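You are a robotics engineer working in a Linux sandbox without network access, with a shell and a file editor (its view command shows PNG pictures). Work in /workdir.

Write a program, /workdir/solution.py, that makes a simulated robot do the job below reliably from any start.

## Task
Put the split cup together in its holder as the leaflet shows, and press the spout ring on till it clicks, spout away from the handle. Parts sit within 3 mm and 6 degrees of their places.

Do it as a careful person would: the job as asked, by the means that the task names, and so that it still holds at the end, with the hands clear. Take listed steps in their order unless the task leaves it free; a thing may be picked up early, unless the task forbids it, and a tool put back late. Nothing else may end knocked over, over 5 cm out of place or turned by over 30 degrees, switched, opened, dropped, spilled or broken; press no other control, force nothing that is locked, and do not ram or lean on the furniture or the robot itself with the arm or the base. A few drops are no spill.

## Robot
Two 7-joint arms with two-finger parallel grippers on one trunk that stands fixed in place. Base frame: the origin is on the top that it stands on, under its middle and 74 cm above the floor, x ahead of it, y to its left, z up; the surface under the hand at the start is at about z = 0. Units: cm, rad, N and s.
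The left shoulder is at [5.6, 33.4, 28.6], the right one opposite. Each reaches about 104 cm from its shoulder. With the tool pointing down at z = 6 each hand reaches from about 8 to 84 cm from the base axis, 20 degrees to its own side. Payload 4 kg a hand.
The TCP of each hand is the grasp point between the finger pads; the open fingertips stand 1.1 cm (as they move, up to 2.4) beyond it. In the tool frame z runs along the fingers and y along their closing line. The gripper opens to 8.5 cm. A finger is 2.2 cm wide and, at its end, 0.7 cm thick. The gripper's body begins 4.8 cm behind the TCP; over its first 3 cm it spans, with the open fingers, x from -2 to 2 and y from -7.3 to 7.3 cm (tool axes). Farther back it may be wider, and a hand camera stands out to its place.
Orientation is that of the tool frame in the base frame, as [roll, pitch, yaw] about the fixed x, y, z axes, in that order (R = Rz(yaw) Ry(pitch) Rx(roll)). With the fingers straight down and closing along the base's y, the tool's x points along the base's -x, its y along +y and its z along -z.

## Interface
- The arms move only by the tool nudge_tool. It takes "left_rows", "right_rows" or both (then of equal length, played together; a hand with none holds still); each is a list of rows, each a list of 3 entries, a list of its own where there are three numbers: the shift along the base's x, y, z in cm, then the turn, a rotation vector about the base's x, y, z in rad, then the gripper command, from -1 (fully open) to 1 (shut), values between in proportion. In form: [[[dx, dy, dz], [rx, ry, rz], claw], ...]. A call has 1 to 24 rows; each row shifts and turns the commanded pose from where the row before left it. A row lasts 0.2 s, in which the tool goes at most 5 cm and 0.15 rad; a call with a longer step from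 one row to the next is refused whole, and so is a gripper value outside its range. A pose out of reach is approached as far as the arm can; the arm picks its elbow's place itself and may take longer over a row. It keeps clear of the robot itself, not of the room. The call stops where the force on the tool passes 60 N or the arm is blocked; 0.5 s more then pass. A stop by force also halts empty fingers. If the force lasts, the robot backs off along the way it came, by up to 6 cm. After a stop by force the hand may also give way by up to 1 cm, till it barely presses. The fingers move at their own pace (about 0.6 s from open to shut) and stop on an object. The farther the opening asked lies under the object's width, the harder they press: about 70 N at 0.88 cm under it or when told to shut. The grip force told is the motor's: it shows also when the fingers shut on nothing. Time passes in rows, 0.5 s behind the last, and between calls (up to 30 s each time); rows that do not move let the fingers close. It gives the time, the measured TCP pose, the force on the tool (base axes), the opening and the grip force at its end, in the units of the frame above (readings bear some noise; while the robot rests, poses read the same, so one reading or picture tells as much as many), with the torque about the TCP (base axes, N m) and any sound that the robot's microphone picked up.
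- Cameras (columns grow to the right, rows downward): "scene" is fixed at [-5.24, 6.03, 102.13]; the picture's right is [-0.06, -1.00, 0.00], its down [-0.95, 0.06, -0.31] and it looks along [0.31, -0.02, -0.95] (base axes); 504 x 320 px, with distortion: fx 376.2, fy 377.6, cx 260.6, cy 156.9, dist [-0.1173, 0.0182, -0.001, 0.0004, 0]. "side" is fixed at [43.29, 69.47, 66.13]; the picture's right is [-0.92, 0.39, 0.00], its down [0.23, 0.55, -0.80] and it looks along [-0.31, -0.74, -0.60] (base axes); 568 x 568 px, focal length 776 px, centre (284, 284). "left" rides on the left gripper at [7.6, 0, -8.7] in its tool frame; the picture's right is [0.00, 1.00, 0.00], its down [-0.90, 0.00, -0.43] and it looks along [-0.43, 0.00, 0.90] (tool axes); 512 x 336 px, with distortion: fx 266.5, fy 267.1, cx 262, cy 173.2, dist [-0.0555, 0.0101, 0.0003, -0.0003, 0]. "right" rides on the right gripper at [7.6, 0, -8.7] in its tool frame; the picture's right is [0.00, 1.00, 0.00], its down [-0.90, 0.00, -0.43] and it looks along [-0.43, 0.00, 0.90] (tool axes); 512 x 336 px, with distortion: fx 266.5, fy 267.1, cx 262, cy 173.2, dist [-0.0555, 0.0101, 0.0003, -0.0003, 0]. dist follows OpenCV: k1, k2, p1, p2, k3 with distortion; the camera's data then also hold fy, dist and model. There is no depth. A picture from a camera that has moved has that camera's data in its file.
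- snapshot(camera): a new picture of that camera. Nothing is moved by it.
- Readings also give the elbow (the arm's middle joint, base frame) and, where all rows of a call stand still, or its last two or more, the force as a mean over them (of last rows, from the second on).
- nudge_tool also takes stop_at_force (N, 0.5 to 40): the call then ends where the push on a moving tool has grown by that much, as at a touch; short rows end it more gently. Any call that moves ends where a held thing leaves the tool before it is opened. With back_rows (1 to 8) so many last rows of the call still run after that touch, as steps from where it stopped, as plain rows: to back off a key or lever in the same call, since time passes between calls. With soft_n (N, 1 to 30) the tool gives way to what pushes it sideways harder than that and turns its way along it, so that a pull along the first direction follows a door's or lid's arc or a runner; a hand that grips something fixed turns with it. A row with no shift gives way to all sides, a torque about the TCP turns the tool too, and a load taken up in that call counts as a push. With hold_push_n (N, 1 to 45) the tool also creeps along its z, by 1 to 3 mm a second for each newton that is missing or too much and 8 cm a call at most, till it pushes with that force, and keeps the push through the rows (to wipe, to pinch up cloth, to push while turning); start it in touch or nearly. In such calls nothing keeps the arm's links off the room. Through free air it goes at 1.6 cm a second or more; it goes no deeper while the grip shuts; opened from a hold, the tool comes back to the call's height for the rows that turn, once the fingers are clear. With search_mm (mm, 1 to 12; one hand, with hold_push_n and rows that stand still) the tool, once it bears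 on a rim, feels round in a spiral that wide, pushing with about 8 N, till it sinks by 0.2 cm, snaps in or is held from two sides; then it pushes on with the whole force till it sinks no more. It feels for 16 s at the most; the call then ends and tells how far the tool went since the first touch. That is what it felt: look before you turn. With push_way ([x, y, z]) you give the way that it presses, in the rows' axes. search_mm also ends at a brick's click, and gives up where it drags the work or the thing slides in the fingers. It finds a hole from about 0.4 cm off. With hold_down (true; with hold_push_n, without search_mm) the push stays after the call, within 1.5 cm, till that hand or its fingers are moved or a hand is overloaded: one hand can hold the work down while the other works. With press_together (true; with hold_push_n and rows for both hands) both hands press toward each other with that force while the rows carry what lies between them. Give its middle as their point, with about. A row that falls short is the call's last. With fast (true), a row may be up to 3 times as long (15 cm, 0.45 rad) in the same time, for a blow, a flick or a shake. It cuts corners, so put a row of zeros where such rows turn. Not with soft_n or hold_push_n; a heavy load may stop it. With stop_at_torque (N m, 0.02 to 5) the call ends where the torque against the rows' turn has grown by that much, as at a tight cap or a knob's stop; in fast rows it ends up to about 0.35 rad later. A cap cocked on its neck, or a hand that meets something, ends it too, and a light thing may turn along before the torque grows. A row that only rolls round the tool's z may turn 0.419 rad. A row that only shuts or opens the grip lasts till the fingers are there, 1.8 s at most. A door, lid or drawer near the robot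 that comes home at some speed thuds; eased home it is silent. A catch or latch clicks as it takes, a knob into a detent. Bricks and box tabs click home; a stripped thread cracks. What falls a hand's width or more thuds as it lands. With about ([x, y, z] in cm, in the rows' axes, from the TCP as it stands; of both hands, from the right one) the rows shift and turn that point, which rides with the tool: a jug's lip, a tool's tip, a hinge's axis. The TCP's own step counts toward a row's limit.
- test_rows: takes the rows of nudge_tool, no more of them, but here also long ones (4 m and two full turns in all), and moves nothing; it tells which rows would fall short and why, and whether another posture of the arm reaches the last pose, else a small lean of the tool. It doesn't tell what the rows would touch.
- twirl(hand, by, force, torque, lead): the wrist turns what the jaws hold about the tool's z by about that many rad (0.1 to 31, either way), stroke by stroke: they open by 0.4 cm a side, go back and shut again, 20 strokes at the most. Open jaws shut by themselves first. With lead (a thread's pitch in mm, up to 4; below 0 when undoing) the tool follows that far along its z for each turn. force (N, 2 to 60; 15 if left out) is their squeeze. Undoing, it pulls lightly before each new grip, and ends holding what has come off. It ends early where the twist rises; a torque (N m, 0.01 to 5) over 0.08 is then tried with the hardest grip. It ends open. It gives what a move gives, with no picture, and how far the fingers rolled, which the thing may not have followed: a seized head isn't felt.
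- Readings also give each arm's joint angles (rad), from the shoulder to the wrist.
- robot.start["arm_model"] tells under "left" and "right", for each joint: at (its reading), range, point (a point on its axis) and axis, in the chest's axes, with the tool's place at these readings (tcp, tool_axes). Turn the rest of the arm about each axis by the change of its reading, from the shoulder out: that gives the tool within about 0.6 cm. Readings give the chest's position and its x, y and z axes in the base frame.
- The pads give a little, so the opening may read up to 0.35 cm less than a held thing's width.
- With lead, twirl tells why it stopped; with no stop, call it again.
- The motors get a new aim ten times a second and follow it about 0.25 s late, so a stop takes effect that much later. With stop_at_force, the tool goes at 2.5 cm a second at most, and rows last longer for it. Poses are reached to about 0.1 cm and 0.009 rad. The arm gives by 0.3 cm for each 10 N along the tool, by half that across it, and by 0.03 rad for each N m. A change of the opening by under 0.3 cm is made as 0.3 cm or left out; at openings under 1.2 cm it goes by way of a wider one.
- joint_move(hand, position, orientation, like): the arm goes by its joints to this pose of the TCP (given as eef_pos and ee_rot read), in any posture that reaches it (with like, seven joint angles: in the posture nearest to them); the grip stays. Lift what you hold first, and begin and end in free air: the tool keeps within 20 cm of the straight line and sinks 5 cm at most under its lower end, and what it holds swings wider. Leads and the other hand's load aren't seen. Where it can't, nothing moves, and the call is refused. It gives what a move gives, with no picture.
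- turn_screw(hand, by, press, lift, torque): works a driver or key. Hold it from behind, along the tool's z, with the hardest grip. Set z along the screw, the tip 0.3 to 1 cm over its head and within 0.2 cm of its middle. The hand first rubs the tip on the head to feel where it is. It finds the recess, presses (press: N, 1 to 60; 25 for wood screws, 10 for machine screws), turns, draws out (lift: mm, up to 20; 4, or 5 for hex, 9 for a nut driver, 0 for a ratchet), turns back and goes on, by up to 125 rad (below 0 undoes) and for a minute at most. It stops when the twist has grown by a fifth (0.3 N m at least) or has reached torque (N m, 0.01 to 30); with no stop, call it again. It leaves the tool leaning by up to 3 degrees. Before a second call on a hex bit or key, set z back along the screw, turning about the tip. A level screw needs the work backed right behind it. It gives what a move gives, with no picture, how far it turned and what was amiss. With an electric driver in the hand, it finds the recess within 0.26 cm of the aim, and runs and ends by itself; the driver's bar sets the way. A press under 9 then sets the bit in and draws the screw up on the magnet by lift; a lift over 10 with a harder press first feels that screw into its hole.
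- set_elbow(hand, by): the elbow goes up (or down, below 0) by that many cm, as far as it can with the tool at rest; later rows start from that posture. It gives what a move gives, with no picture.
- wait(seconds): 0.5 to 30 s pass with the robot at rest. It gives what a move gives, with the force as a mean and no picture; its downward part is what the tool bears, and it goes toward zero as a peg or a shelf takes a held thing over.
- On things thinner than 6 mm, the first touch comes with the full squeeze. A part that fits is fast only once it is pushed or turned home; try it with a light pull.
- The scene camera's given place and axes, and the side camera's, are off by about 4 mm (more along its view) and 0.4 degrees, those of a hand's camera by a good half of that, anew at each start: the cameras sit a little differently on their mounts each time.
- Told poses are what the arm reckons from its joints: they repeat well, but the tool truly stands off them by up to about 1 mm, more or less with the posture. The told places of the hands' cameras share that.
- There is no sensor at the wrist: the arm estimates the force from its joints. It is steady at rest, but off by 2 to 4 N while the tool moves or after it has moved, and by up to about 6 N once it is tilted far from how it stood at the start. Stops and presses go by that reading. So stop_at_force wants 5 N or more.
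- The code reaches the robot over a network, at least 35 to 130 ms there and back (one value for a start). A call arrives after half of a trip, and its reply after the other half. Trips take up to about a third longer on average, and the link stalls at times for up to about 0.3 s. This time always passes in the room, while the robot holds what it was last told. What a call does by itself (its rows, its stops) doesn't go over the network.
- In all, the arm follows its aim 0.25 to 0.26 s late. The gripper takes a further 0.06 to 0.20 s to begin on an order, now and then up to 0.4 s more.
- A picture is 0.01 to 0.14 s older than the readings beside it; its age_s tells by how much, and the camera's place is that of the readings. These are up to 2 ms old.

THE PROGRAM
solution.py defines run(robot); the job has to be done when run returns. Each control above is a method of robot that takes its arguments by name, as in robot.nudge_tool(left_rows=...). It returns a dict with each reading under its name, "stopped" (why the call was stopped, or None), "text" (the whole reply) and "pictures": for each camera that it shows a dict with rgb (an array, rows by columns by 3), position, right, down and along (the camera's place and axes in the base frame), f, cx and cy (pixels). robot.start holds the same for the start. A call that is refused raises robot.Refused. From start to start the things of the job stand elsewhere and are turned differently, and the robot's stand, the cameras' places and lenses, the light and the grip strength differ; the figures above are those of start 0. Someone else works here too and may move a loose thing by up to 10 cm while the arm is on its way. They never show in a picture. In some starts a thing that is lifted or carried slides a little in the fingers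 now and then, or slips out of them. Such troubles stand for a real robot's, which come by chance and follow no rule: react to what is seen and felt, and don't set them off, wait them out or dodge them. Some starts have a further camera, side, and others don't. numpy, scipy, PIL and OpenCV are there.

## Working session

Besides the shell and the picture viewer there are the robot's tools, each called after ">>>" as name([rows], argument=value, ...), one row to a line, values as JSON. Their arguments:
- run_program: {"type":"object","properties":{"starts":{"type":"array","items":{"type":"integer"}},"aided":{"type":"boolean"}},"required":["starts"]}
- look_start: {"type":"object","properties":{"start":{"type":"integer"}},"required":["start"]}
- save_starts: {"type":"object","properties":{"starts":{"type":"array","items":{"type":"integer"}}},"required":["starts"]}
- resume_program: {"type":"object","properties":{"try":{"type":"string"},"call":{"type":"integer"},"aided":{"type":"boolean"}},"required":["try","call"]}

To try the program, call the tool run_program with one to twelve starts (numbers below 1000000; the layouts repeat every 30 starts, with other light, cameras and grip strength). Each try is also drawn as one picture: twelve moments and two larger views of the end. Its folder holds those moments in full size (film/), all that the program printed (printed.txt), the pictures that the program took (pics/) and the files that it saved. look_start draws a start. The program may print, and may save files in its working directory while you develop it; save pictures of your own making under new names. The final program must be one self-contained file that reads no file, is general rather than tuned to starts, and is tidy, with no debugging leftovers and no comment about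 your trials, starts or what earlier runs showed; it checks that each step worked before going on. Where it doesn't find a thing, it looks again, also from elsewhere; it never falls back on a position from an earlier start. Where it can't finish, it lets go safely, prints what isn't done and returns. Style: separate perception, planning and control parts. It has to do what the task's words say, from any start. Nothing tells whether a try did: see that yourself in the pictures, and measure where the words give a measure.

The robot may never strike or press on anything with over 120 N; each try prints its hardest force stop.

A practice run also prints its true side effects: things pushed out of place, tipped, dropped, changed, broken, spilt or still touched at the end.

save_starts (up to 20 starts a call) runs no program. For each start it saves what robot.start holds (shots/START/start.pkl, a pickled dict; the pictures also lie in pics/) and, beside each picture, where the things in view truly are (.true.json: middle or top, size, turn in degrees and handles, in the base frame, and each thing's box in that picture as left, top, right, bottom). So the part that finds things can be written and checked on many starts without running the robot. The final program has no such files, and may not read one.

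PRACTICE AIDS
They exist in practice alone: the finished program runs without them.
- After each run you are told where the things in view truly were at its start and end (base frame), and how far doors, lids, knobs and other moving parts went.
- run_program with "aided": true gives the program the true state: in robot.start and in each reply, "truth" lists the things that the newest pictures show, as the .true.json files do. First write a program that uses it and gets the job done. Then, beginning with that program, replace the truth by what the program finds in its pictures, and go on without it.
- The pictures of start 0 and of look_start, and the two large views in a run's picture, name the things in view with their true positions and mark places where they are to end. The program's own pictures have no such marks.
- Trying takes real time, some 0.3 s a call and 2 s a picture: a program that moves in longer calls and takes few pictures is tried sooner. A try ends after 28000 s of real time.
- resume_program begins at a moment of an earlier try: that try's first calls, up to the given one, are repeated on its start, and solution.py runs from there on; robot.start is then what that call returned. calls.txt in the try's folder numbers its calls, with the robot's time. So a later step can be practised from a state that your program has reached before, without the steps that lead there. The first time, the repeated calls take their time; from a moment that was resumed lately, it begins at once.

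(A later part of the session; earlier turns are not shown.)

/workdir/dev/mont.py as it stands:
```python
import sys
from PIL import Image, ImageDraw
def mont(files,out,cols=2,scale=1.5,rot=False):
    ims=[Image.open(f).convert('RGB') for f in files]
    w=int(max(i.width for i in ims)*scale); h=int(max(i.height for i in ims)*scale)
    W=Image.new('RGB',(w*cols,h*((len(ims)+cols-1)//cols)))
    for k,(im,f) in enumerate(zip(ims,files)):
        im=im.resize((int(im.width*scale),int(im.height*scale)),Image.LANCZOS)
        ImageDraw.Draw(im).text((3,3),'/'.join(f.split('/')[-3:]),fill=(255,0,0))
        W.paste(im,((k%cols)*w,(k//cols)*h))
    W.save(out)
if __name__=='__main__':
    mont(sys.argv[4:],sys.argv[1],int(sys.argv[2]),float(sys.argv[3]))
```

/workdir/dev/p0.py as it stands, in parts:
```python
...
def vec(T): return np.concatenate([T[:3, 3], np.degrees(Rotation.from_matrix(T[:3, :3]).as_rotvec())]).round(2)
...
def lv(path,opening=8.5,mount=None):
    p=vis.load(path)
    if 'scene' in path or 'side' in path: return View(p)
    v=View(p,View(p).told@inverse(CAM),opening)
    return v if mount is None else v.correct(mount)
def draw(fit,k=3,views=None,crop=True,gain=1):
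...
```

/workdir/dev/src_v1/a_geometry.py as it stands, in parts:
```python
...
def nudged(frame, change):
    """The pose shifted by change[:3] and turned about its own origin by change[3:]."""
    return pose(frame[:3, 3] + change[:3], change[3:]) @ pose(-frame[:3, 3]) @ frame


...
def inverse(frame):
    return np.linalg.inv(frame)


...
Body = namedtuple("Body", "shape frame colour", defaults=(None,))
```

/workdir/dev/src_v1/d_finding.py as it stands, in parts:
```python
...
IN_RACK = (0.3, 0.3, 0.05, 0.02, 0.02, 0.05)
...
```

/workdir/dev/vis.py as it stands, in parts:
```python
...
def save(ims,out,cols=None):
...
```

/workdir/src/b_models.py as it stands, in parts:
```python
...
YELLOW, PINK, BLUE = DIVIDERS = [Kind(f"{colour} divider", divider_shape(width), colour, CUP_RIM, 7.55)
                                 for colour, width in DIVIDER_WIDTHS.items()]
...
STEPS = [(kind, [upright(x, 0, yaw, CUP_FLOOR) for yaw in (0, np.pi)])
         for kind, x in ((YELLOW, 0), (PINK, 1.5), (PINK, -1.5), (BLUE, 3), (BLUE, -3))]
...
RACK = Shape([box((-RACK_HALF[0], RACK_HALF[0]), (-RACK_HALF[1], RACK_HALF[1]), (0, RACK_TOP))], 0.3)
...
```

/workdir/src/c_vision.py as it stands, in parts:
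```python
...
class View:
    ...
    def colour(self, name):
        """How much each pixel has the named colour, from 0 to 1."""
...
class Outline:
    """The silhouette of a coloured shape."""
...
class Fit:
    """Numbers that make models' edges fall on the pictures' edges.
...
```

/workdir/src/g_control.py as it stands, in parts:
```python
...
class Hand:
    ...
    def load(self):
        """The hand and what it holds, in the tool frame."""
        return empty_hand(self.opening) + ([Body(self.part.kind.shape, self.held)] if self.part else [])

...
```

```bash
cd /workdir && cat src/h_job.py; cat dev/e7.py; cat dev/sum.py dev/lg.sh; ls dev runs
```

```text
# =====================================================================================
# The job
# =====================================================================================

# Where to try a part that does not go into its guide, beside the place that the pictures give.
ENTRY_OFFSETS = [(0, 0), (0, 0), (0.15, 0), (-0.15, 0), (0, 0.15), (0, -0.15), (0.15, 0.15), (-0.15, -0.15),
                 (0.15, -0.15), (-0.15, 0.15), (0.3, 0), (-0.3, 0), (0, 0.3), (0, -0.3)]
ATTEMPTS = 8


class Job:
    def __init__(self, robot):
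        self.link = Link(robot)
        self.hands = {side: Hand(self.link, side) for side in SHOULDERS}
        self.scene = Scene()

    # --- Looking. ----------------------------------------------------------------------

    def park(self, hand):
        if gap_between(hand.aim, PARKED[hand.side])[0] > 1:
            hand.travel(PARKED[hand.side], self.scene.bodies())

    def take(self, side):
        """The hand of this side, with the other one out of its way."""
        for hand in self.hands.values():
            if hand.side != side:
                self.park(hand)
        return self.hands[side]

    def look_from(self, stations):
        """(hand, view) pairs from those of the stations that can be reached."""
        looks = []
        for side, tool in stations:
            hand = self.take(side)
            try:
                hand.set_opening(FULL_OPENING)
                hand.travel(tool, self.scene.bodies())
            except Trouble as trouble:
                log("STATION", trouble)  # DEV
                continue
            looks.append((hand, hand.look()))
        return looks

    def get_bearings(self):
        """Find the leaflet and the cup, calibrate both hand cameras on the cup, then find the parts."""
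        scene = self.scene
        for hand in self.hands.values():
            hand.move(at_height(hand.aim, max(hand.aim[2, 3], PARKED[hand.side][2, 3])))
        for hand in self.hands.values():
            self.park(hand)
        overview, looks = [View(self.link.picture("scene"))], []
        for stations in STATIONS:
            looks += self.look_from(stations)
            views = [view for _, view in looks]
            scene.leaflet = find_leaflet(overview + views)
            scene.cup = find_cup(views, scene.bodies(HOLDER, CUP))
            if scene.leaflet is not None and scene.cup is not None:
                break
        if scene.cup is None:
            raise Trouble("the cup was not found")
        for side in SHOULDERS:
            looks += self.calibrate(side)
        scene.find_parts([view.correct(hand.mount) for hand, view in looks])
        log("SCENE", [(p.kind.name, None if p.where is None else vec(p.where)[[0, 1, 5]]) for p in scene.parts])  # DEV

    def calibrate(self, side):
        hand, looks = self.hands[side], []
        for twists in ((-1.5, 0, 1.5), (2.2, 0.7, -0.7, -2.2)):
            looks += self.look_from([(side, over_cup(side, self.scene.cup, twist)) for twist in twists])
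            found = calibrate([view for _, view in looks], self.scene.cup, self.scene.bodies(HOLDER, CUP))
            if found:
                hand.cup, hand.mount = found
                self.scene.cup = hand.cup
                log("CAL", side, vec(hand.cup), vec(hand.mount))  # DEV
                return looks
        raise Trouble(f"the {side} camera could not be calibrated on the cup")

    def survey(self, kind):
        """Look over the table anew, and from elsewhere if no part of this kind is seen."""
        looks = []
        for stations in STATIONS:
            looks += self.look_from(stations)
            self.scene.find_parts([view for _, view in looks])
            log("SCENE", [(p.kind.name, None if p.where is None else vec(p.where)[[0, 1, 5]]) for p in self.scene.parts])  # DEV
            if any(part.where is not None for part in self.scene.loose(kind)):
                return

    # --- Taking a part. ----------------------------------------------------------------

    def choose(self, parts, goals):
        """The best plan that an arm can follow from the part to the goal."""
        for plan in plans(self.scene, parts, goals)[:14]:
            hand = self.take(plan.side)
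            if hand.can_follow(*plan_paths(plan, hand.aim, hand.twist)):
                log("PLAN", plan.side, round(plan.cost, 2), plan.part.kind.name, vec(plan.part.where), "grip", vec(plan.grip.tool), plan.grip.opening)  # DEV
                return plan
        return None

    def close_in(self, plan):
        """Bring the open hand to the part, looking twice; False if the plan no longer fits."""
        hand, part, grip = self.hands[plan.side], plan.part, plan.grip
        hand.set_opening(grip.opening)
        hand.travel(backed(part.where @ grip.tool, FAR_LOOK), self.scene.bodies())
        for next_distance, search in ((NEAR_LOOK, True), (0.0, False)):
            expected = part.where
            if not self.scene.follow_part(part, hand.look(), search):
                raise Trouble(f"the {part.kind.name} is not where it was")
            distance, angle = gap_between(part.where, expected)
            if distance > 1.0 or angle > 0.15 or np.isinf(pick_cost(part, grip, self.scene.bodies(part))):
                hand.reach(backed(expected @ grip.tool, FAR_LOOK))
                return False
            hand.reach(backed(part.where @ grip.tool, next_distance), 1.0, stop_at_force=12)
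        hand.settle(part.where @ grip.tool, within=0.08, tries=2)
        return True

    def pick(self, plan):
        hand, part = self.hands[plan.side], plan.part
        hand.set_opening(0)
        if abs(hand.opening - plan.grip.width) > 0.3:
            hand.set_opening(plan.grip.opening)
            raise Trouble(f"the fingers did not close on the {part.kind.name} as they should")
        hand.part, hand.held = part, centred(inverse(hand.tool) @ part.where, plan.grip)
        if part.racked:
            hand.reach(shifted(hand.aim, 3 * UP), 0.75)
        part.where, part.racked = None, False
        hand.withdraw(7, self.scene.bodies())

    def fetch(self, kind, goals):
        """Take a part of this kind in a grip that suits one of the goals; gives that plan."""
        for _ in range(ATTEMPTS):
            parts = [part for part in self.scene.loose(kind) if part.where is not None]
            if not parts:
                raise Trouble(f"no {kind.name} is in sight")
            direct = self.choose(parts, goals)
            plan = direct or self.choose(parts, resting_goals(self.scene, parts[0]))
            if plan is None:
                raise Trouble(f"no hand can take the {kind.name}")
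            if self.close_in(plan):
                self.pick(plan)
                if direct:
                    return plan
                self.set_down(self.hands[plan.side], plan.goal)
        raise Trouble(f"the {kind.name} could not be taken")

    # --- Putting a part down or in. ----------------------------------------------------

    def let_go(self, hand):
        part, hand.part = hand.part, None
        part.where = hand.tool @ hand.held
        hand.set_opening(hand.opening + LET_GO)
        hand.reach(backed(hand.aim, 6), 1.5)

    def set_down(self, hand, goal):
        tool = goal @ inverse(hand.held)
        hand.travel(shifted(tool, 4 * UP), self.scene.bodies())
        hand.move(shifted(tool, 0.6 * UP), 0.5, stop_at_force=8)
        hand.move(shifted(tool, -0.6 * UP), 0.1, stop_at_force=6)
        self.let_go(hand)

    def take_aim(self, hand):
        """Look at the held part over the cup; gives the cup's pose as seen from here."""
        kind = hand.part.kind
        cup, held, cup_seen, part_seen = self.scene.sight_held(hand.look(), hand.cup, kind, hand.held, hand.opening)
        if cup_seen < 0.3 and 0:
            raise Trouble("the holder is not where it was")
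        if part_seen < 0.4:
            raise Trouble(f"the {kind.name} is not seen in the fingers")
        hand.held = held
        return cup

    def insert(self, hand, goal):
        """Lower the held part into its guide, down to the goal, which is a pose in the cup."""
        kind = hand.part.kind

        def tool_at(z, offset=(0, 0)):
            return cup @ shifted(at_height(goal, z), (*offset, 0)) @ inverse(hand.held)

        cup = hand.cup
        hand.travel(tool_at(HOVER), self.scene.bodies())
        cup = self.take_aim(hand)
        hand.reach(tool_at(CUP_RIM + 1.0), 1.5)
        cup = self.take_aim(hand)
        for offset in ENTRY_OFFSETS:
            hand.move(tool_at(kind.entry + 0.3, offset), 0.5, stop_at_force=8)
            cup = self.take_aim(hand)
            hand.settle(tool_at(kind.entry + 0.25, offset), hand.held[:3, 3])
            log("OFF", vec(inverse(cup) @ hand.tool @ hand.held))  # DEV
            hand.move(shifted(hand.aim, (kind.guided - 0.35 - kind.entry - 0.25) * UP), 0.12, stop_at_force=8)
            height = (inverse(cup) @ hand.tool @ hand.held)[2, 3]
            log("ENTRY", kind.name, offset, round(height, 2), "in" if height < kind.guided else "BLOCK")  # DEV
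            if height < kind.guided:
                break
        else:
            raise Trouble(f"the {kind.name} does not enter")
        if height > goal[2, 3] + 1:
            hand.move(tool_at(goal[2, 3] + 0.7, np.divide(offset, 2)), 0.5, stop_at_force=12)
            hand.move(tool_at(goal[2, 3] - 0.5, np.divide(offset, 2)), 0.1, stop_at_force=7)
        log("DOWN", vec(inverse(cup) @ hand.tool @ hand.held))  # DEV

    def place(self, kind, goals):
        plan = self.fetch(kind, [self.scene.cup @ goal for goal in goals])
        hand, part = self.hands[plan.side], plan.part
        goal = min(goals, key=lambda goal: gap_between(self.scene.cup @ goal, plan.goal)[1])
        self.insert(hand, goal)
        self.let_go(hand)
        if not self.scene.sight_placed(part, hand.look(), hand.cup @ goal):
            log("NOTSEEN")  # DEV
        part.where, part.placed = self.scene.cup @ goal, True

    def press_ring(self):
        ring = self.scene.parts[-1]
        for side, tool in press_poses(self.scene, ring):
            hand = self.take(side)
            tool = hand.cup @ tool
            hand.set_opening(PRESS_OPENING)
            if hand.route_to(shifted(tool, 4 * UP), self.scene.bodies()):
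                break
        else:
            raise Trouble("no hand can reach over the ring")
        hand.travel(shifted(tool, 4 * UP), self.scene.bodies())
        hand.reach(shifted(tool, 0.8 * UP), 1.0, stop_at_force=12)
        hand.settle(shifted(tool, 0.8 * UP), within=0.06, tries=2)
        hand.move(shifted(hand.aim, -1.6 * UP), 0.1, stop_at_force=6)
        self.link.snapped = False
        for _ in range(10):
            if hand.move(shifted(hand.aim, -0.35 * UP), 0.15) or self.link.snapped:
                break
        hand.reach(shifted(tool, 6 * UP), 1.0)
        self.scene.sight_placed(ring, hand.look(), at_height(hand.cup @ STEPS[-1][1][0], RING_HOME))
        if not self.link.snapped:
            raise Trouble("the ring did not click")

    # --- The whole. --------------------------------------------------------------------

    def recover(self):
        for hand in self.hands.values():
            if hand.aim[2, 3] < 30:
                hand.withdraw(10, self.scene.bodies())
            if hand.part is not None:
                self.set_down(hand, resting_goals(self.scene, hand.part)[0])

    def run(self):
        self.get_bearings()
        for kind, goals in STEPS:
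            for attempt in range(4):
                try:
                    if attempt:
                        self.recover()
                        self.survey(kind)
                    self.place(kind, goals)
                    break
                except Trouble as trouble:
                    print(f"{kind.name}: {trouble}")
                    log("TROUBLE", trouble)  # DEV
            else:
                raise Trouble(f"the {kind.name} is not in")
        self.press_ring()
        for hand in self.hands.values():
            self.park(hand)


def run(robot):
    try:
        Job(robot).run()
    except Trouble as trouble:
        print(f"Not done: {trouble}")

import random
_rows0 = Hand._rows
_D = dict(left=None)
_follow0 = Hand.follow
def _follow(self, path, **o):
    if _D['left'] is not None and self.part is not None:
        if _D['left'] < len(path):
            k = _D['left']; _D['left'] = None
            rows = self._rows(path[:k + 4])
            for r in rows[k:]: r[2] = 1 - 2 * (self.opening + 1.0) / FULL_OPENING
            self.claw = rows[-1][2]
            self.link.call("nudge_tool", **{self.side + "_rows": rows[:24]})
            self.aim = self.tool; self.part = None
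            raise Trouble("DROPPED")
        _D['left'] -= len(path)
    return _follow0(self, path, **o)
Hand.follow = _follow
def run(robot):
    job = Job(robot); job.get_bearings(); sc = job.scene
    rnd = random.Random(int(robot.start['left_joint angles'][0] * 1e6) + int(robot.start['pictures']['scene']['rgb'].sum()))
    drops = set(rnd.sample(range(5), 2)) | {5} | ({6} if rnd.random() < 0.5 else set())
    last = []
    _look = Hand.look
    def look(self):
        p = self.link.picture(self.side)
        last.append((self.side, dict(p), self.tool, self.opening, self.mount, self.link.readings.get('truth')))
        return View(p, self.tool, self.opening).correct(self.mount)
    Hand.look = look
    for n, (kind, goals) in enumerate(STEPS):
        if n > max(drops): break
        _D['left'] = rnd.randint(2, 20 if n < 5 else 16) if n in drops else None
        k = _D['left']
        before = {p: p.where for p in sc.parts}
        try:
            job.place(kind, goals)
        except Trouble as t:
            log("TROUBLE", t)
            lost = [p for p in sc.loose(kind) if p.where is None]
            if str(t) != "DROPPED" or not lost: 
                job.recover(); continue
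            job.recover(); del last[:]
            job.look_from(STATIONS[0]); far = list(last); del last[:]
            name = {'yellow divider': 'wide divider', 'pink divider': 'medium divider', 'blue divider': 'narrow divider', 'handle': 'cup handle', 'spout ring': 'spout ring'}[kind.name]
            tr = {tuple(t['centre']): t for l in far for t in l[5] if t['name'] == name}
            known = [apply(p.where, (0, 0, 4.75)) for p in sc.parts if p.kind is kind and p.where is not None]
            t = max(tr.values(), key=lambda t: min([np.linalg.norm(k - t['centre']) for k in known] + [99])) if tr else None
            print(n, k, t and {a: t[a] for a in ('centre', 'yaw', 'tilt', 'foot_top_z')})
            if t:
                side = 'left' if t['centre'][1] > 0 else 'right'
                job.look_from([(side, over_cup(side, pose((*t['centre'][:2], 3)), tw)) for tw in (-1.8, 0, 1.8)])
            _pk.dump(dict(n=n, far=far, near=list(last), truth=t, leaflet=sc.leaflet, cup=sc.cup, rack=sc.rack, lost=sc.parts.index(lost[0]),
                          parts=[(p.where, p.racked, p.placed) for p in sc.parts]), open(f'drop{n}.pkl', 'wb'))
            lost[0].placed = True
import re,sys,glob
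for d in sorted(glob.glob('/workdir/runs/%s*'%sys.argv[1]),key=lambda d:int(d.split('start')[-1])):
  k=None; out=[d.split('start')[-1]+':']
  for l in open(d+'/log.txt'):
    if l.startswith('PLAN'): k=l.split()[3][:4]; n=0; out.append('|'+k+l.split()[1][0].upper())
    if l.startswith('AIM'):
        x=[float(v) for v in re.search(r'x \[(.*?)\]',l).group(1).split()]; n+=1
        sup=[float(v) for v in re.findall(r'\[(.*?)\]',l)[2].split()]
        if max(abs(v) for v in x[6:9])>0.3 or max(abs(v) for v in x[9:])>0.07: out.append('SL%d%s'%(n,[round(v,2) for v in x[6:]]))
        if sup[0]<0.6 or sup[2]<0.7: out.append('sup%d%s'%(n,sup))
    if l.startswith('ENTRY') and 'BLOCK' in l: out.append('B'+l.split()[-2])
    if l.startswith('PLACED') and float(l.split()[-1])<0.8: out.append('p'+l.split()[-1])
    if l.startswith('TROUBLE'): out.append('T!')
  print(' '.join(out))
#!/bin/bash
grep -v '^   #' /workdir/runs/$1/log.txt | cut -c1-${2:-230}
dev:
build.sh
cs.py
e1.py
e2.py
e3.py
e4.py
e5.py
e6.py
e7.py
hooks.py
lg.sh
lib0.py
mont.py
p0.py
pics.py
scan.py
src_v0
src_v1
sum.py
t1.py
t10.py
t11.py
t12.py
t13.py
t2.py
t3.py
t4.py
t5.py
t6.py
t7.py
t8.py
t9.py
truth_.py
vis.py

runs:
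003_start2
004_start0
005_start6
006_start6
007_start6
008_start0
008_start1
008_start10
008_start11
008_start2
008_start3
008_start4
008_start5
008_start6
008_start7
008_start8
008_start9
009_start12
009_start13
009_start14
009_start15
009_start16
009_start17
009_start18
009_start19
009_start20
010_start21
010_start22
010_start23
010_start24
010_start25
010_start26
010_start27
010_start28
010_start29
011_start0
011_start2
012_start0
012_start2
012_start3
012_start7
013_start30
013_start31
013_start32
013_start33
013_start34
013_start35
013_start36
013_start38
013_start39
013_start41
013_start42
013_start43
014_start44
014_start45
014_start46
014_start47
014_start48
014_start49
014_start50
014_start51
014_start52
014_start53
```

View /workdir/start0/pics/000_scene.png

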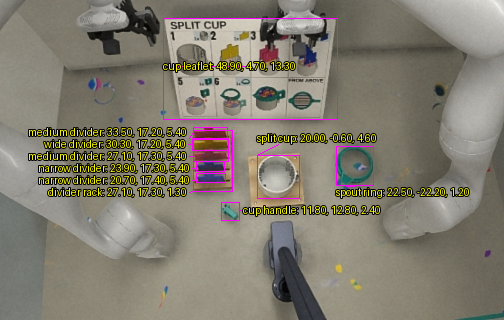

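```bash
cd /workdir && cat dev/p0.py dev/pics.py dev/t7.py dev/t9.py | head -150; dev/lg.sh 014_start48 200 | head -30
```

```text
import sys, glob, time; sys.path.insert(0,'/workdir/dev')
for f in sorted(glob.glob('/workdir/src/[a-f]_*.py')): exec(compile(open(f).read(),f,'exec'))
import vis, truth_ as TR
def log(*a): print(*a)
def vec(T): return np.concatenate([T[:3, 3], np.degrees(Rotation.from_matrix(T[:3, :3]).as_rotvec())]).round(2)
np.set_printoptions(precision=3,suppress=True,linewidth=170)
CAM=pose(CAMERA_AT); CAM[:3,:3]=np.array([[0,1,0],[-np.cos(CAMERA_PITCH),0,-np.sin(CAMERA_PITCH)],[-np.sin(CAMERA_PITCH),0,np.cos(CAMERA_PITCH)]]).T
def lv(path,opening=8.5,mount=None):
    p=vis.load(path)
    if 'scene' in path or 'side' in path: return View(p)
    v=View(p,View(p).told@inverse(CAM),opening)
    return v if mount is None else v.correct(mount)
def draw(fit,k=3,views=None,crop=True,gain=1):
    out={}
    for m,pl in zip(fit.matches,fit.places):
        v=m.view
        if id(v) not in out: out[id(v)]=[cv2.resize(np.clip(v.image*gain,0,255).astype(np.uint8),None,fx=k,fy=k,interpolation=cv2.INTER_CUBIC),[]]
        im=out[id(v)][0]; e=m.errors(*pl)
        for t,n,ee in zip(m.targets,m.normals,e):
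            a=(t+0.5)*k-0.5; b=(t+n*ee+0.5)*k-0.5
            cv2.line(im,tuple(np.round(a).astype(int)),tuple(np.round(b).astype(int)),(0,255,0) if abs(ee)<0.5 else (255,255,0) if abs(ee)<1 else (255,0,0),1)
            out[id(v)][1].append(a)
    ims=[]
    for im,p in out.values():
        if crop and len(p):
            p=np.array(p); lo=np.maximum(p.min(0)-10*k,0).astype(int); hi=(p.max(0)+10*k).astype(int); im=im[lo[1]:hi[1],lo[0]:hi[0]]
        ims.append(im)
    return ims
"pics.py run cols scale k1 k2 ...   (k = ordinal of the snapshot, from 1; or a log pattern: picture before each matching line)"
import sys,glob,os,re
sys.path.insert(0,'/workdir/dev')
from mont import mont
def files(run): return [f for f in sorted(glob.glob(f'/workdir/runs/{run}/pics/*.png'),key=lambda f:int(os.path.basename(f).split('_')[0])) if not os.path.basename(f).startswith('000_')]
def before(run,pat):
    k=0; out=[]
    for l in open(f'/workdir/runs/{run}/log.txt'):
        if l.startswith('   #') and ' snapshot ' in l: k+=1
        elif re.search(pat,l): out.append(k)
    return out
if __name__=='__main__':
    if os.path.exists('/workdir/v/m.png'): os.remove('/workdir/v/m.png')
    cols,scale=sys.argv[1:3]; sel=[]
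    for a in sys.argv[3:]:
        run,k=a.split(':',1); fs=files(run)
        ks=[int(x) for x in k.split(',')] if re.fullmatch(r'[-\d,]+',k) else before(run,k)
        sel+=[fs[k-1 if k>0 else k] for k in ks]
    mont(sel,'/workdir/v/m.png',int(cols),float(scale))
from p0 import *
def vec(T): return np.concatenate([T[:3, 3], np.degrees(Rotation.from_matrix(T[:3, :3]).as_rotvec())]).round(2)
def tr(s):
    out={'div':[]}
    for t in TR.truth(s):
        c=t['centre']; a=np.radians(t['yaw']); n=t['name']
        if 'leaflet' in n: out['leaflet']=upright(c[0],c[1],a+np.pi/2)@pose((-9.65,0,0))
        elif 'split' in n: out['cup']=upright(c[0],c[1]+0.6,0)
        elif 'rack' in n: out['rack']=upright(c[0],c[1],a+np.pi/2)
        elif 'handle' in n: out['handle']=upright(c[0],c[1],a)
        elif 'ring' in n: out['ring']=upright(c[0],c[1],a)@pose((0,0.8,0))
        else: out['div'].append(({'wide':'yellow','medium':'pink','narrow':'blue'}[n.split()[0]],upright(c[0],c[1],a,0.6)))
    return out
def err(a,b,sym=1):
    if a is None or b is None: return '  NONE '
    d=inverse(b)@a; return '%.1f/%.0f'%(np.linalg.norm(d[:2,3]),np.degrees(wrap(sym*yaw_of(d))/sym))
def survey_views(s):
    d=[d for d in glob.glob(f'../runs/0*_start{s}') if d.split('/')[-1][:3] in ('008','009','010')][0]
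    return [lv(f) for f in sorted(glob.glob(d+'/pics/*.png')) if '000_' not in f and 'scene' not in f]
if __name__=='__main__':
  for s in map(int,sys.argv[1:]):
    T=tr(s); views=survey_views(s); t=time.time(); ts=[]
    leaf=find_leaflet(views); ts.append(time.time()-t)
    others=[(MAST,np.eye(4))]+([(LEAFLET,leaf)] if leaf is not None else [])
    cup=find_cup(views,others); ts.append(time.time()-t)
    others+=[(CUP,cup),(HOLDER,cup)]
    rack=find_rack(views,others); ts.append(time.time()-t)
    dv={c:find_racked(views,rack,c) for c in DIVIDERS}; ts.append(time.time()-t)
    ring=find_resting(views,RING,'teal',turned(np.eye(4)),8,others); ts.append(time.time()-t)
    handle=find_resting(views,HANDLE,'teal',turned(np.eye(4)),2,others); ts.append(time.time()-t)
    print(s,'leaf',err(leaf,T['leaflet']),'cup',err(cup,T['cup']),'rack',err(rack,T.get('rack'),2),'ring',err(ring[0][1],T['ring']),[round(float(m),2) for m,_ in ring],'handle',err(handle[0][1],T['handle']),[round(float(m),2) for m,_ in handle],
      ' '.join(c[0]+':'+','.join('%.2f'%m for m,_ in v[:3])+'(%.1f)'%max(min(np.linalg.norm(f[:2,3]-p[:2,3]) for cc,p in T['div'] if cc==c) for _,f in v[:1+(c!='yellow')]) for c,v in dv.items()),np.diff([0]+ts).round(1),flush=True)
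from t7 import *
def scene_of(s):
    T=tr(s); sc=Scene(); sc.leaflet=T['leaflet']; sc.cup=T['cup']; sc.rack=T.get('rack')
    dv=list(T['div'])
    for p in sc.parts:
        if p.kind is HANDLE: p.where=T['handle']
        elif p.kind is RING: p.where=T['ring']
        else:
            k=[i for i,(c,_) in enumerate(dv) if c==p.kind.colour]
            if k: p.where=dv.pop(k[0])[1]; p.racked=True
    return sc
if __name__=='__main__':
  for s in map(int,sys.argv[1:]):
    sc=scene_of(s); out=[]; t=time.time()
    for kind,goals in STEPS:
        ps=plans(sc,[p for p in sc.loose(kind) if p.where is not None],[sc.cup@g for g in goals])
        if not ps: out.append('NONE'); continue
        p=ps[0]; out.append('%s%.1f/l%.1f(%d)'%(p.side[0],p.cost,np.linalg.norm(heading_and_tilt(p.grip.tool)[1]),len(ps)))
        p.part.where=p.goal; p.part.placed=True
    print(s,' '.join(out),round(time.time()-t,1),flush=True)
CAL left [29.99  9.95 -0.04 -0.    0.    0.06] [-0.07  0.12 -0.18  0.08  0.04  0.04]
CAL right [30.    9.98 -0.04 -0.    0.   -0.4 ] [-0.13 -0.1  -0.    0.06 -0.15 -0.05]
SCENE [('yellow divider', array([37.31, 31.33, 24.17])), ('pink divider', array([34.33, 30.  , 23.7 ])), ('pink divider', array([40.14, 32.64, 23.97])), ('blue divider', array([28.58, 27.41, 23.23])),
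PLAN left 0.0 yellow divider [37.31 31.33  0.53  0.27 -0.3  24.17] grip [  0.     0.    10.16 180.    -0.     0.  ] 4.2
FOLLOW yellow divider [0.44] [37.56 31.47  0.52  0.32  0.41 23.71] was [37.31 31.33  0.53  0.27 -0.3  24.17]
TROUBLE the yellow divider is not where it was
PLAN left 0.0 pink divider [34.33 30.    0.54 -0.08  0.4  23.7 ] grip [  0.     0.    10.16 180.    -0.     0.  ] 4.2
FOLLOW pink divider [0.84] [34.24 29.99  0.52 -0.28  1.32 23.86] was [34.33 30.    0.54 -0.08  0.4  23.7 ]
FOLLOW pink divider [0.85] [34.18 29.95  0.5  -0.34  1.8  23.93] was [34.24 29.99  0.52 -0.28  1.32 23.86]
TROUBLE DROPPED
PLAN left 0.0 pink divider [40.14 32.64  0.54 -0.03  0.05 23.97] grip [  0.     0.    10.16 180.    -0.     0.  ] 4.2
FOLLOW pink divider [0.86] [40.18 32.5   0.53 -0.58  0.3  22.65] was [40.14 32.64  0.54 -0.03  0.05 23.97]
FOLLOW pink divider [0.82] [40.18 32.47  0.53 -0.63  0.32 22.52] was [40.18 32.5   0.53 -0.58  0.3  22.65]
AIM [-1.5   0.06 12.46  1.32 -0.27  2.02] x [ 0.013 -0.027  0.     0.     0.     0.     0.003  0.093  0.057  0.025  0.006 -0.032] [0.95 0.98 0.9 ] [127 122 125] 1
AIM [-1.43 -0.08  9.62  0.21 -0.39  0.03] x [ 0.008 -0.022  0.005  0.001  0.    -0.    -0.024  0.014 -0.001  0.004  0.001  0.004] [0.99 0.92 0.89] [125  98 124] 1
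AIM [-1.35 -0.04  8.98  0.2  -0.41 -0.01] x [ 0.002 -0.018 -0.006  0.001  0.    -0.     0.005  0.006  0.002 -0.     0.     0.001] [1.   0.9  0.91] [125  94 127] 1
OFF [-1.53 -0.01  8.84  0.2  -0.41 -0.01]
ENTRY pink divider (0, 0) 7.2 in
DOWN [-1.42 -0.    0.88  0.31 -0.41 -0.01]
PLACED pink divider 1.0
PLAN left 0.16 blue divider [28.58 27.41  0.53  0.04  0.05 23.23] grip [   0.38   -0.     10.2  -179.1     0.     17.97] 4.2
FOLLOW blue divider [0.65] [28.63 27.48  0.54 -0.1  -0.34 24.02] was [28.58 27.41  0.53  0.04  0.05 23.23]
FOLLOW blue divider [0.49] [28.44 27.55  0.53  0.43  0.06 25.84] was [28.63 27.48  0.54 -0.1  -0.34 24.02]
TROUBLE the blue divider is not where it was
PLAN left 0.16 blue divider [28.63 27.48  0.54 -0.1  -0.34 24.02] grip [   0.38   -0.     10.2  -179.1     0.     17.97] 4.2
FOLLOW blue divider [0.69] [28.67 27.55  0.55  0.   -0.78 24.14] was [28.63 27.48  0.54 -0.1  -0.34 24.02]
FOLLOW blue divider [0.47] [28.68 27.53  0.55 -0.14 -1.1  25.97] was [28.67 27.55  0.55  0.   -0.78 24.14]
TROUBLE the blue divider is not where it was
PLAN right 1.62 handle [ 40.42   2.24  -0.09  -0.01   0.01 164.34] grip [   0.      0.7     4.3   127.28 -127.28   -0.  ] 4
FOLLOW handle [0.88, 0.86] [ 40.4    2.25  -0.09  -0.01   0.   163.03] was [ 40.42   2.24  -0.09  -0.01   0.01 164.34]
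```

```bash
cd /workdir && cat dev/vis.py | head -60; cat dev/mont.py; python3 dev/pics.py 2 1.4 '014_start48:FOLLOW (yellow|blue)'; ls runs/014_start48; grep -n "snapshot\|FOLLOW" runs/014_start48/log.txt | head -30
```

```text
import numpy as np, json, cv2
from PIL import Image
def load(path):
    p=json.load(open(path.replace('.png','.json')))
    for k in ('position','right','down','along'): p[k]=np.array(p[k],float)
    p['rgb']=np.array(Image.open(path).convert('RGB')); return p
def project(p,X):
    X=np.asarray(X,float); d=X-p['position']
    z=d@p['along']; x=d@p['right']/z; y=d@p['down']/z
    k1,k2,p1,p2,k3=p.get('dist',[0]*5)
    r2=x*x+y*y; s=1+r2*(k1+r2*(k2+r2*k3))
    xd=x*s+2*p1*x*y+p2*(r2+2*x*x); yd=y*s+p1*(r2+2*y*y)+2*p2*x*y
    return np.stack([p['f']*xd+p['cx'],p.get('fy',p['f'])*yd+p['cy']],-1)
def rect(p,o,u,v,hu,hv,res=0.012,grid=0.5,interp=cv2.INTER_CUBIC,gain=1):
    "plane through o; image right=u, image up=v"
    o,u,v=map(lambda a:np.array(a,float),(o,u,v))
    a=np.arange(-hu,hu+1e-6,res); b=np.arange(hv,-hv-1e-6,-res)
    X=o+a[None,:,None]*u+b[:,None,None]*v
    m=project(p,X).astype(np.float32)
    im=cv2.remap(p['rgb'],m[...,0],m[...,1],interp)
    im=np.clip(im*float(gain),0,255).astype(np.uint8)
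    if grid:
        ov=im.copy()
        for g in np.arange(-np.floor(hu/grid)*grid,hu,grid):
            c=int(round((g+hu)/res)); cv2.line(ov,(c,0),(c,im.shape[0]),(255,0,0) if abs(g-round(g))<1e-6 else (255,255,0),1)
        for g in np.arange(-np.floor(hv/grid)*grid,hv,grid):
            c=int(round((hv-g)/res)); cv2.line(ov,(0,c),(im.shape[1],c),(255,0,0) if abs(g-round(g))<1e-6 else (255,255,0),1)
        im=cv2.addWeighted(ov,0.35,im,0.65,0)
        for g in range(-int(hu),int(hu)+1): cv2.putText(im,str(g),(int((g+hu)/res)+2,12),0,0.45,(255,0,0),1)
        for g in range(-int(hv),int(hv)+1): cv2.putText(im,str(g),(2,int((hv-g)/res)-2),0,0.45,(255,0,0),1)
    return im
def save(ims,out,cols=None):
    if not isinstance(ims,list): ims=[ims]
    cols=cols or len(ims)
    w=max(i.shape[1] for i in ims)+4; h=max(i.shape[0] for i in ims)+4
    W=np.zeros((h*((len(ims)+cols-1)//cols),w*cols,3),np.uint8)
    for k,i in enumerate(ims):
        if i.ndim==2: i=np.dstack([i]*3)
        W[(k//cols)*h:(k//cols)*h+i.shape[0],(k%cols)*w:(k%cols)*w+i.shape[1]]=i
    Image.fromarray(W).save(out)
import sys
from PIL import Image, ImageDraw
def mont(files,out,cols=2,scale=1.5,rot=False):
    ims=[Image.open(f).convert('RGB') for f in files]
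    w=int(max(i.width for i in ims)*scale); h=int(max(i.height for i in ims)*scale)
    W=Image.new('RGB',(w*cols,h*((len(ims)+cols-1)//cols)))
    for k,(im,f) in enumerate(zip(ims,files)):
        im=im.resize((int(im.width*scale),int(im.height*scale)),Image.LANCZOS)
        ImageDraw.Draw(im).text((3,3),'/'.join(f.split('/')[-3:]),fill=(255,0,0))
        W.paste(im,((k%cols)*w,(k//cols)*h))
    W.save(out)
if __name__=='__main__':
    mont(sys.argv[4:],sys.argv[1],int(sys.argv[2]),float(sys.argv[3]))
calls.txt
drop1.pkl
drop5.pkl
film
film.png
log.txt
pics
printed.txt
solution.py
7:   #9 snapshot {'camera': 'scene'} pic 1
9:   #12 snapshot {'camera': 'right'} pic 2
11:   #15 snapshot {'camera': 'right'} pic 3
14:   #20 snapshot {'camera': 'left'} pic 4
16:   #23 snapshot {'camera': 'left'} pic 5
18:   #26 snapshot {'camera': 'left'} pic 6
20:   #29 snapshot {'camera': 'left'} pic 7
22:   #32 snapshot {'camera': 'left'} pic 8
26:   #37 snapshot {'camera': 'right'} pic 9
28:   #40 snapshot {'camera': 'right'} pic 10
30:   #43 snapshot {'camera': 'right'} pic 11
38:   #51 snapshot {'camera': 'left'} pic 12
39:FOLLOW yellow divider [0.44] [37.56 31.47  0.52  0.32  0.41 23.71] was [37.31 31.33  0.53  0.27 -0.3  24.17]
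44:   #56 snapshot {'camera': 'left'} pic 13
45:FOLLOW pink divider [0.84] [34.24 29.99  0.52 -0.28  1.32 23.86] was [34.33 30.    0.54 -0.08  0.4  23.7 ]
47:   #58 snapshot {'camera': 'left'} pic 14
48:FOLLOW pink divider [0.85] [34.18 29.95  0.5  -0.34  1.8  23.93] was [34.24 29.99  0.52 -0.28  1.32 23.86]
59:   #71 snapshot {'camera': 'right'} pic 15
61:   #74 snapshot {'camera': 'right'} pic 16
65:   #80 snapshot {'camera': 'left'} pic 17
67:   #83 snapshot {'camera': 'left'} pic 18
69:   #86 snapshot {'camera': 'left'} pic 19
71:   #89 snapshot {'camera': 'left'} pic 20
73:   #92 snapshot {'camera': 'left'} pic 21
77:   #97 snapshot {'camera': 'left'} pic 22
78:FOLLOW pink divider [0.86] [40.18 32.5   0.53 -0.58  0.3  22.65] was [40.14 32.64  0.54 -0.03  0.05 23.97]
80:   #99 snapshot {'camera': 'left'} pic 23
81:FOLLOW pink divider [0.82] [40.18 32.47  0.53 -0.63  0.32 22.52] was [40.18 32.5   0.53 -0.58  0.3  22.65]
87:   #106 snapshot {'camera': 'left'} pic 24
90:   #108 snapshot {'camera': 'left'} pic 25
```

View /workdir/v/m.png

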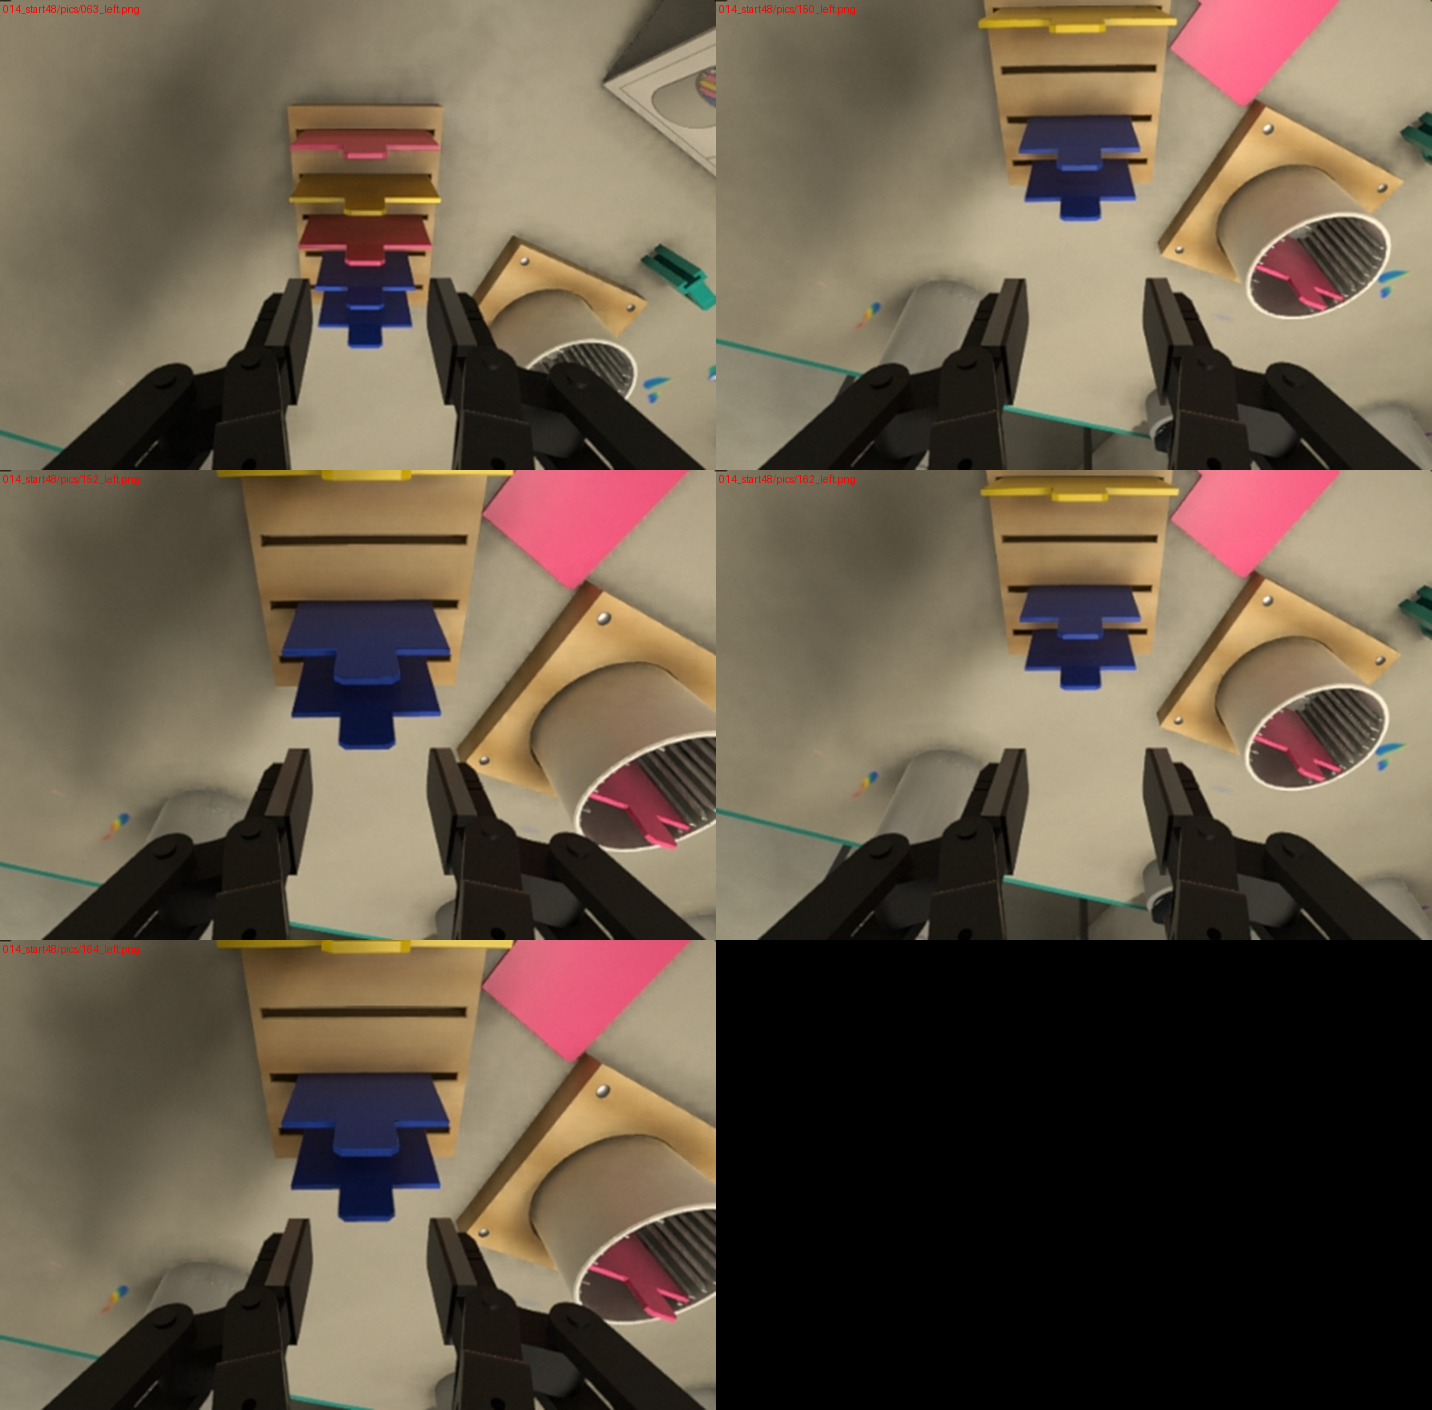

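```bash
cd /workdir/dev && cat > t14.py <<'E'
from p0 import *
import pickle
D=pickle.load(open('../runs/014_start48/drop5.pkl','rb'))
mount=[m for s,p,t,o,m,tr in D['far'] if s=='left'][0]
rack=D['rack']; print(vec(rack))
for p in D['parts']: print(None if p[0] is None else vec(inverse(rack)@p[0]),p[1:])
for t in D['far'][2][5]: print(t['name'],t['centre'],t.get('yaw'),t.get('tilt'),t.get('size'))
ims=[]
for f,k,kind in (('063',0,YELLOW),('152',3,BLUE)):
    v=lv(f'../runs/014_start48/pics/{f}_left.png',4.2,mount)
    others=[Body(RACK,rack,'wood')]+[Body(STEPS[i][0].shape,p[0],STEPS[i][0].colour) for i,p in enumerate(D['parts'][:5]) if i!=k and p[0] is not None and p[1]]
    fr=D['parts'][k][0]
    model=Outline(kind.shape,kind.colour,others)
    fit=Fit([(model,v)],lambda x:[(nudged(fr,x),v.camera)],IN_RACK)
    print(fit.x,fit.support,fit.expected,len(fit.matches[0].points))
    ims+=draw(fit,5,gain=1.3)
    c=v.colour(kind.colour); t=fit.matches[0].targets; lo=(t.min(0)-10).astype(int); hi=(t.max(0)+10).astype(int)
    ims.append(cv2.resize((c[lo[1]:hi[1],lo[0]:hi[0]]*255).astype(np.uint8),None,fx=5,fy=5))
vis.save(ims,'../v/m.png',2)
E
python3 t14.py
```

```text
[34.36 30.05 -0.06 -0.    0.   23.86]
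[ 3.22 -0.02  0.59  0.21 -0.35  0.31] (True, False)
None (False, True)
[-13.47 -15.98   1.01   0.    -0.   -24.26] (False, True)
[-6.21  0.01  0.61 -0.15 -0.77  0.29] (True, False)
[-3.13 -0.07  0.59  0.24 -0.17  0.06] (True, False)
None (False, False)
[-27.57 -49.77   0.09   0.01  -0.01 -63.7 ] (False, False)
medium divider [41.4, 21.6, 0.2] -95.0 90 [0.3, 8.7, 9.5]
narrow divider [28.5, 27.5, 5.4] -156.0 0 [0.3, 6.9, 9.5]
wide divider [37.3, 31.4, 5.4] -156.0 0 [0.3, 9.3, 9.5]
medium divider [28.6, 10.0, 5.8] 180.0 0 [0.3, 8.7, 9.5]
narrow divider [31.4, 28.8, 5.4] -156.0 0 [0.3, 6.9, 9.5]
cup handle [30.0, -12.9, 1.0] 14.0 90 [2.2, 4.4, 4.8]
spout ring [28.8, -27.3, 1.2] -40.0 0 [10.8, 12.4, 2.4]
divider rack [34.3, 30.1, 1.3] -66.0 0 [10.8, 16.4, 2.6]
split cup [30.1, 9.4, 4.6] 180.0 0 [10.0, 11.2, 8.0]
[ 0.074  0.098 -0.007 -0.007  0.009  0.051] [0.541] [109] 100
[ 0.003 -0.012  0.002  0.    -0.006  0.032] [0.459] [98] 96
```

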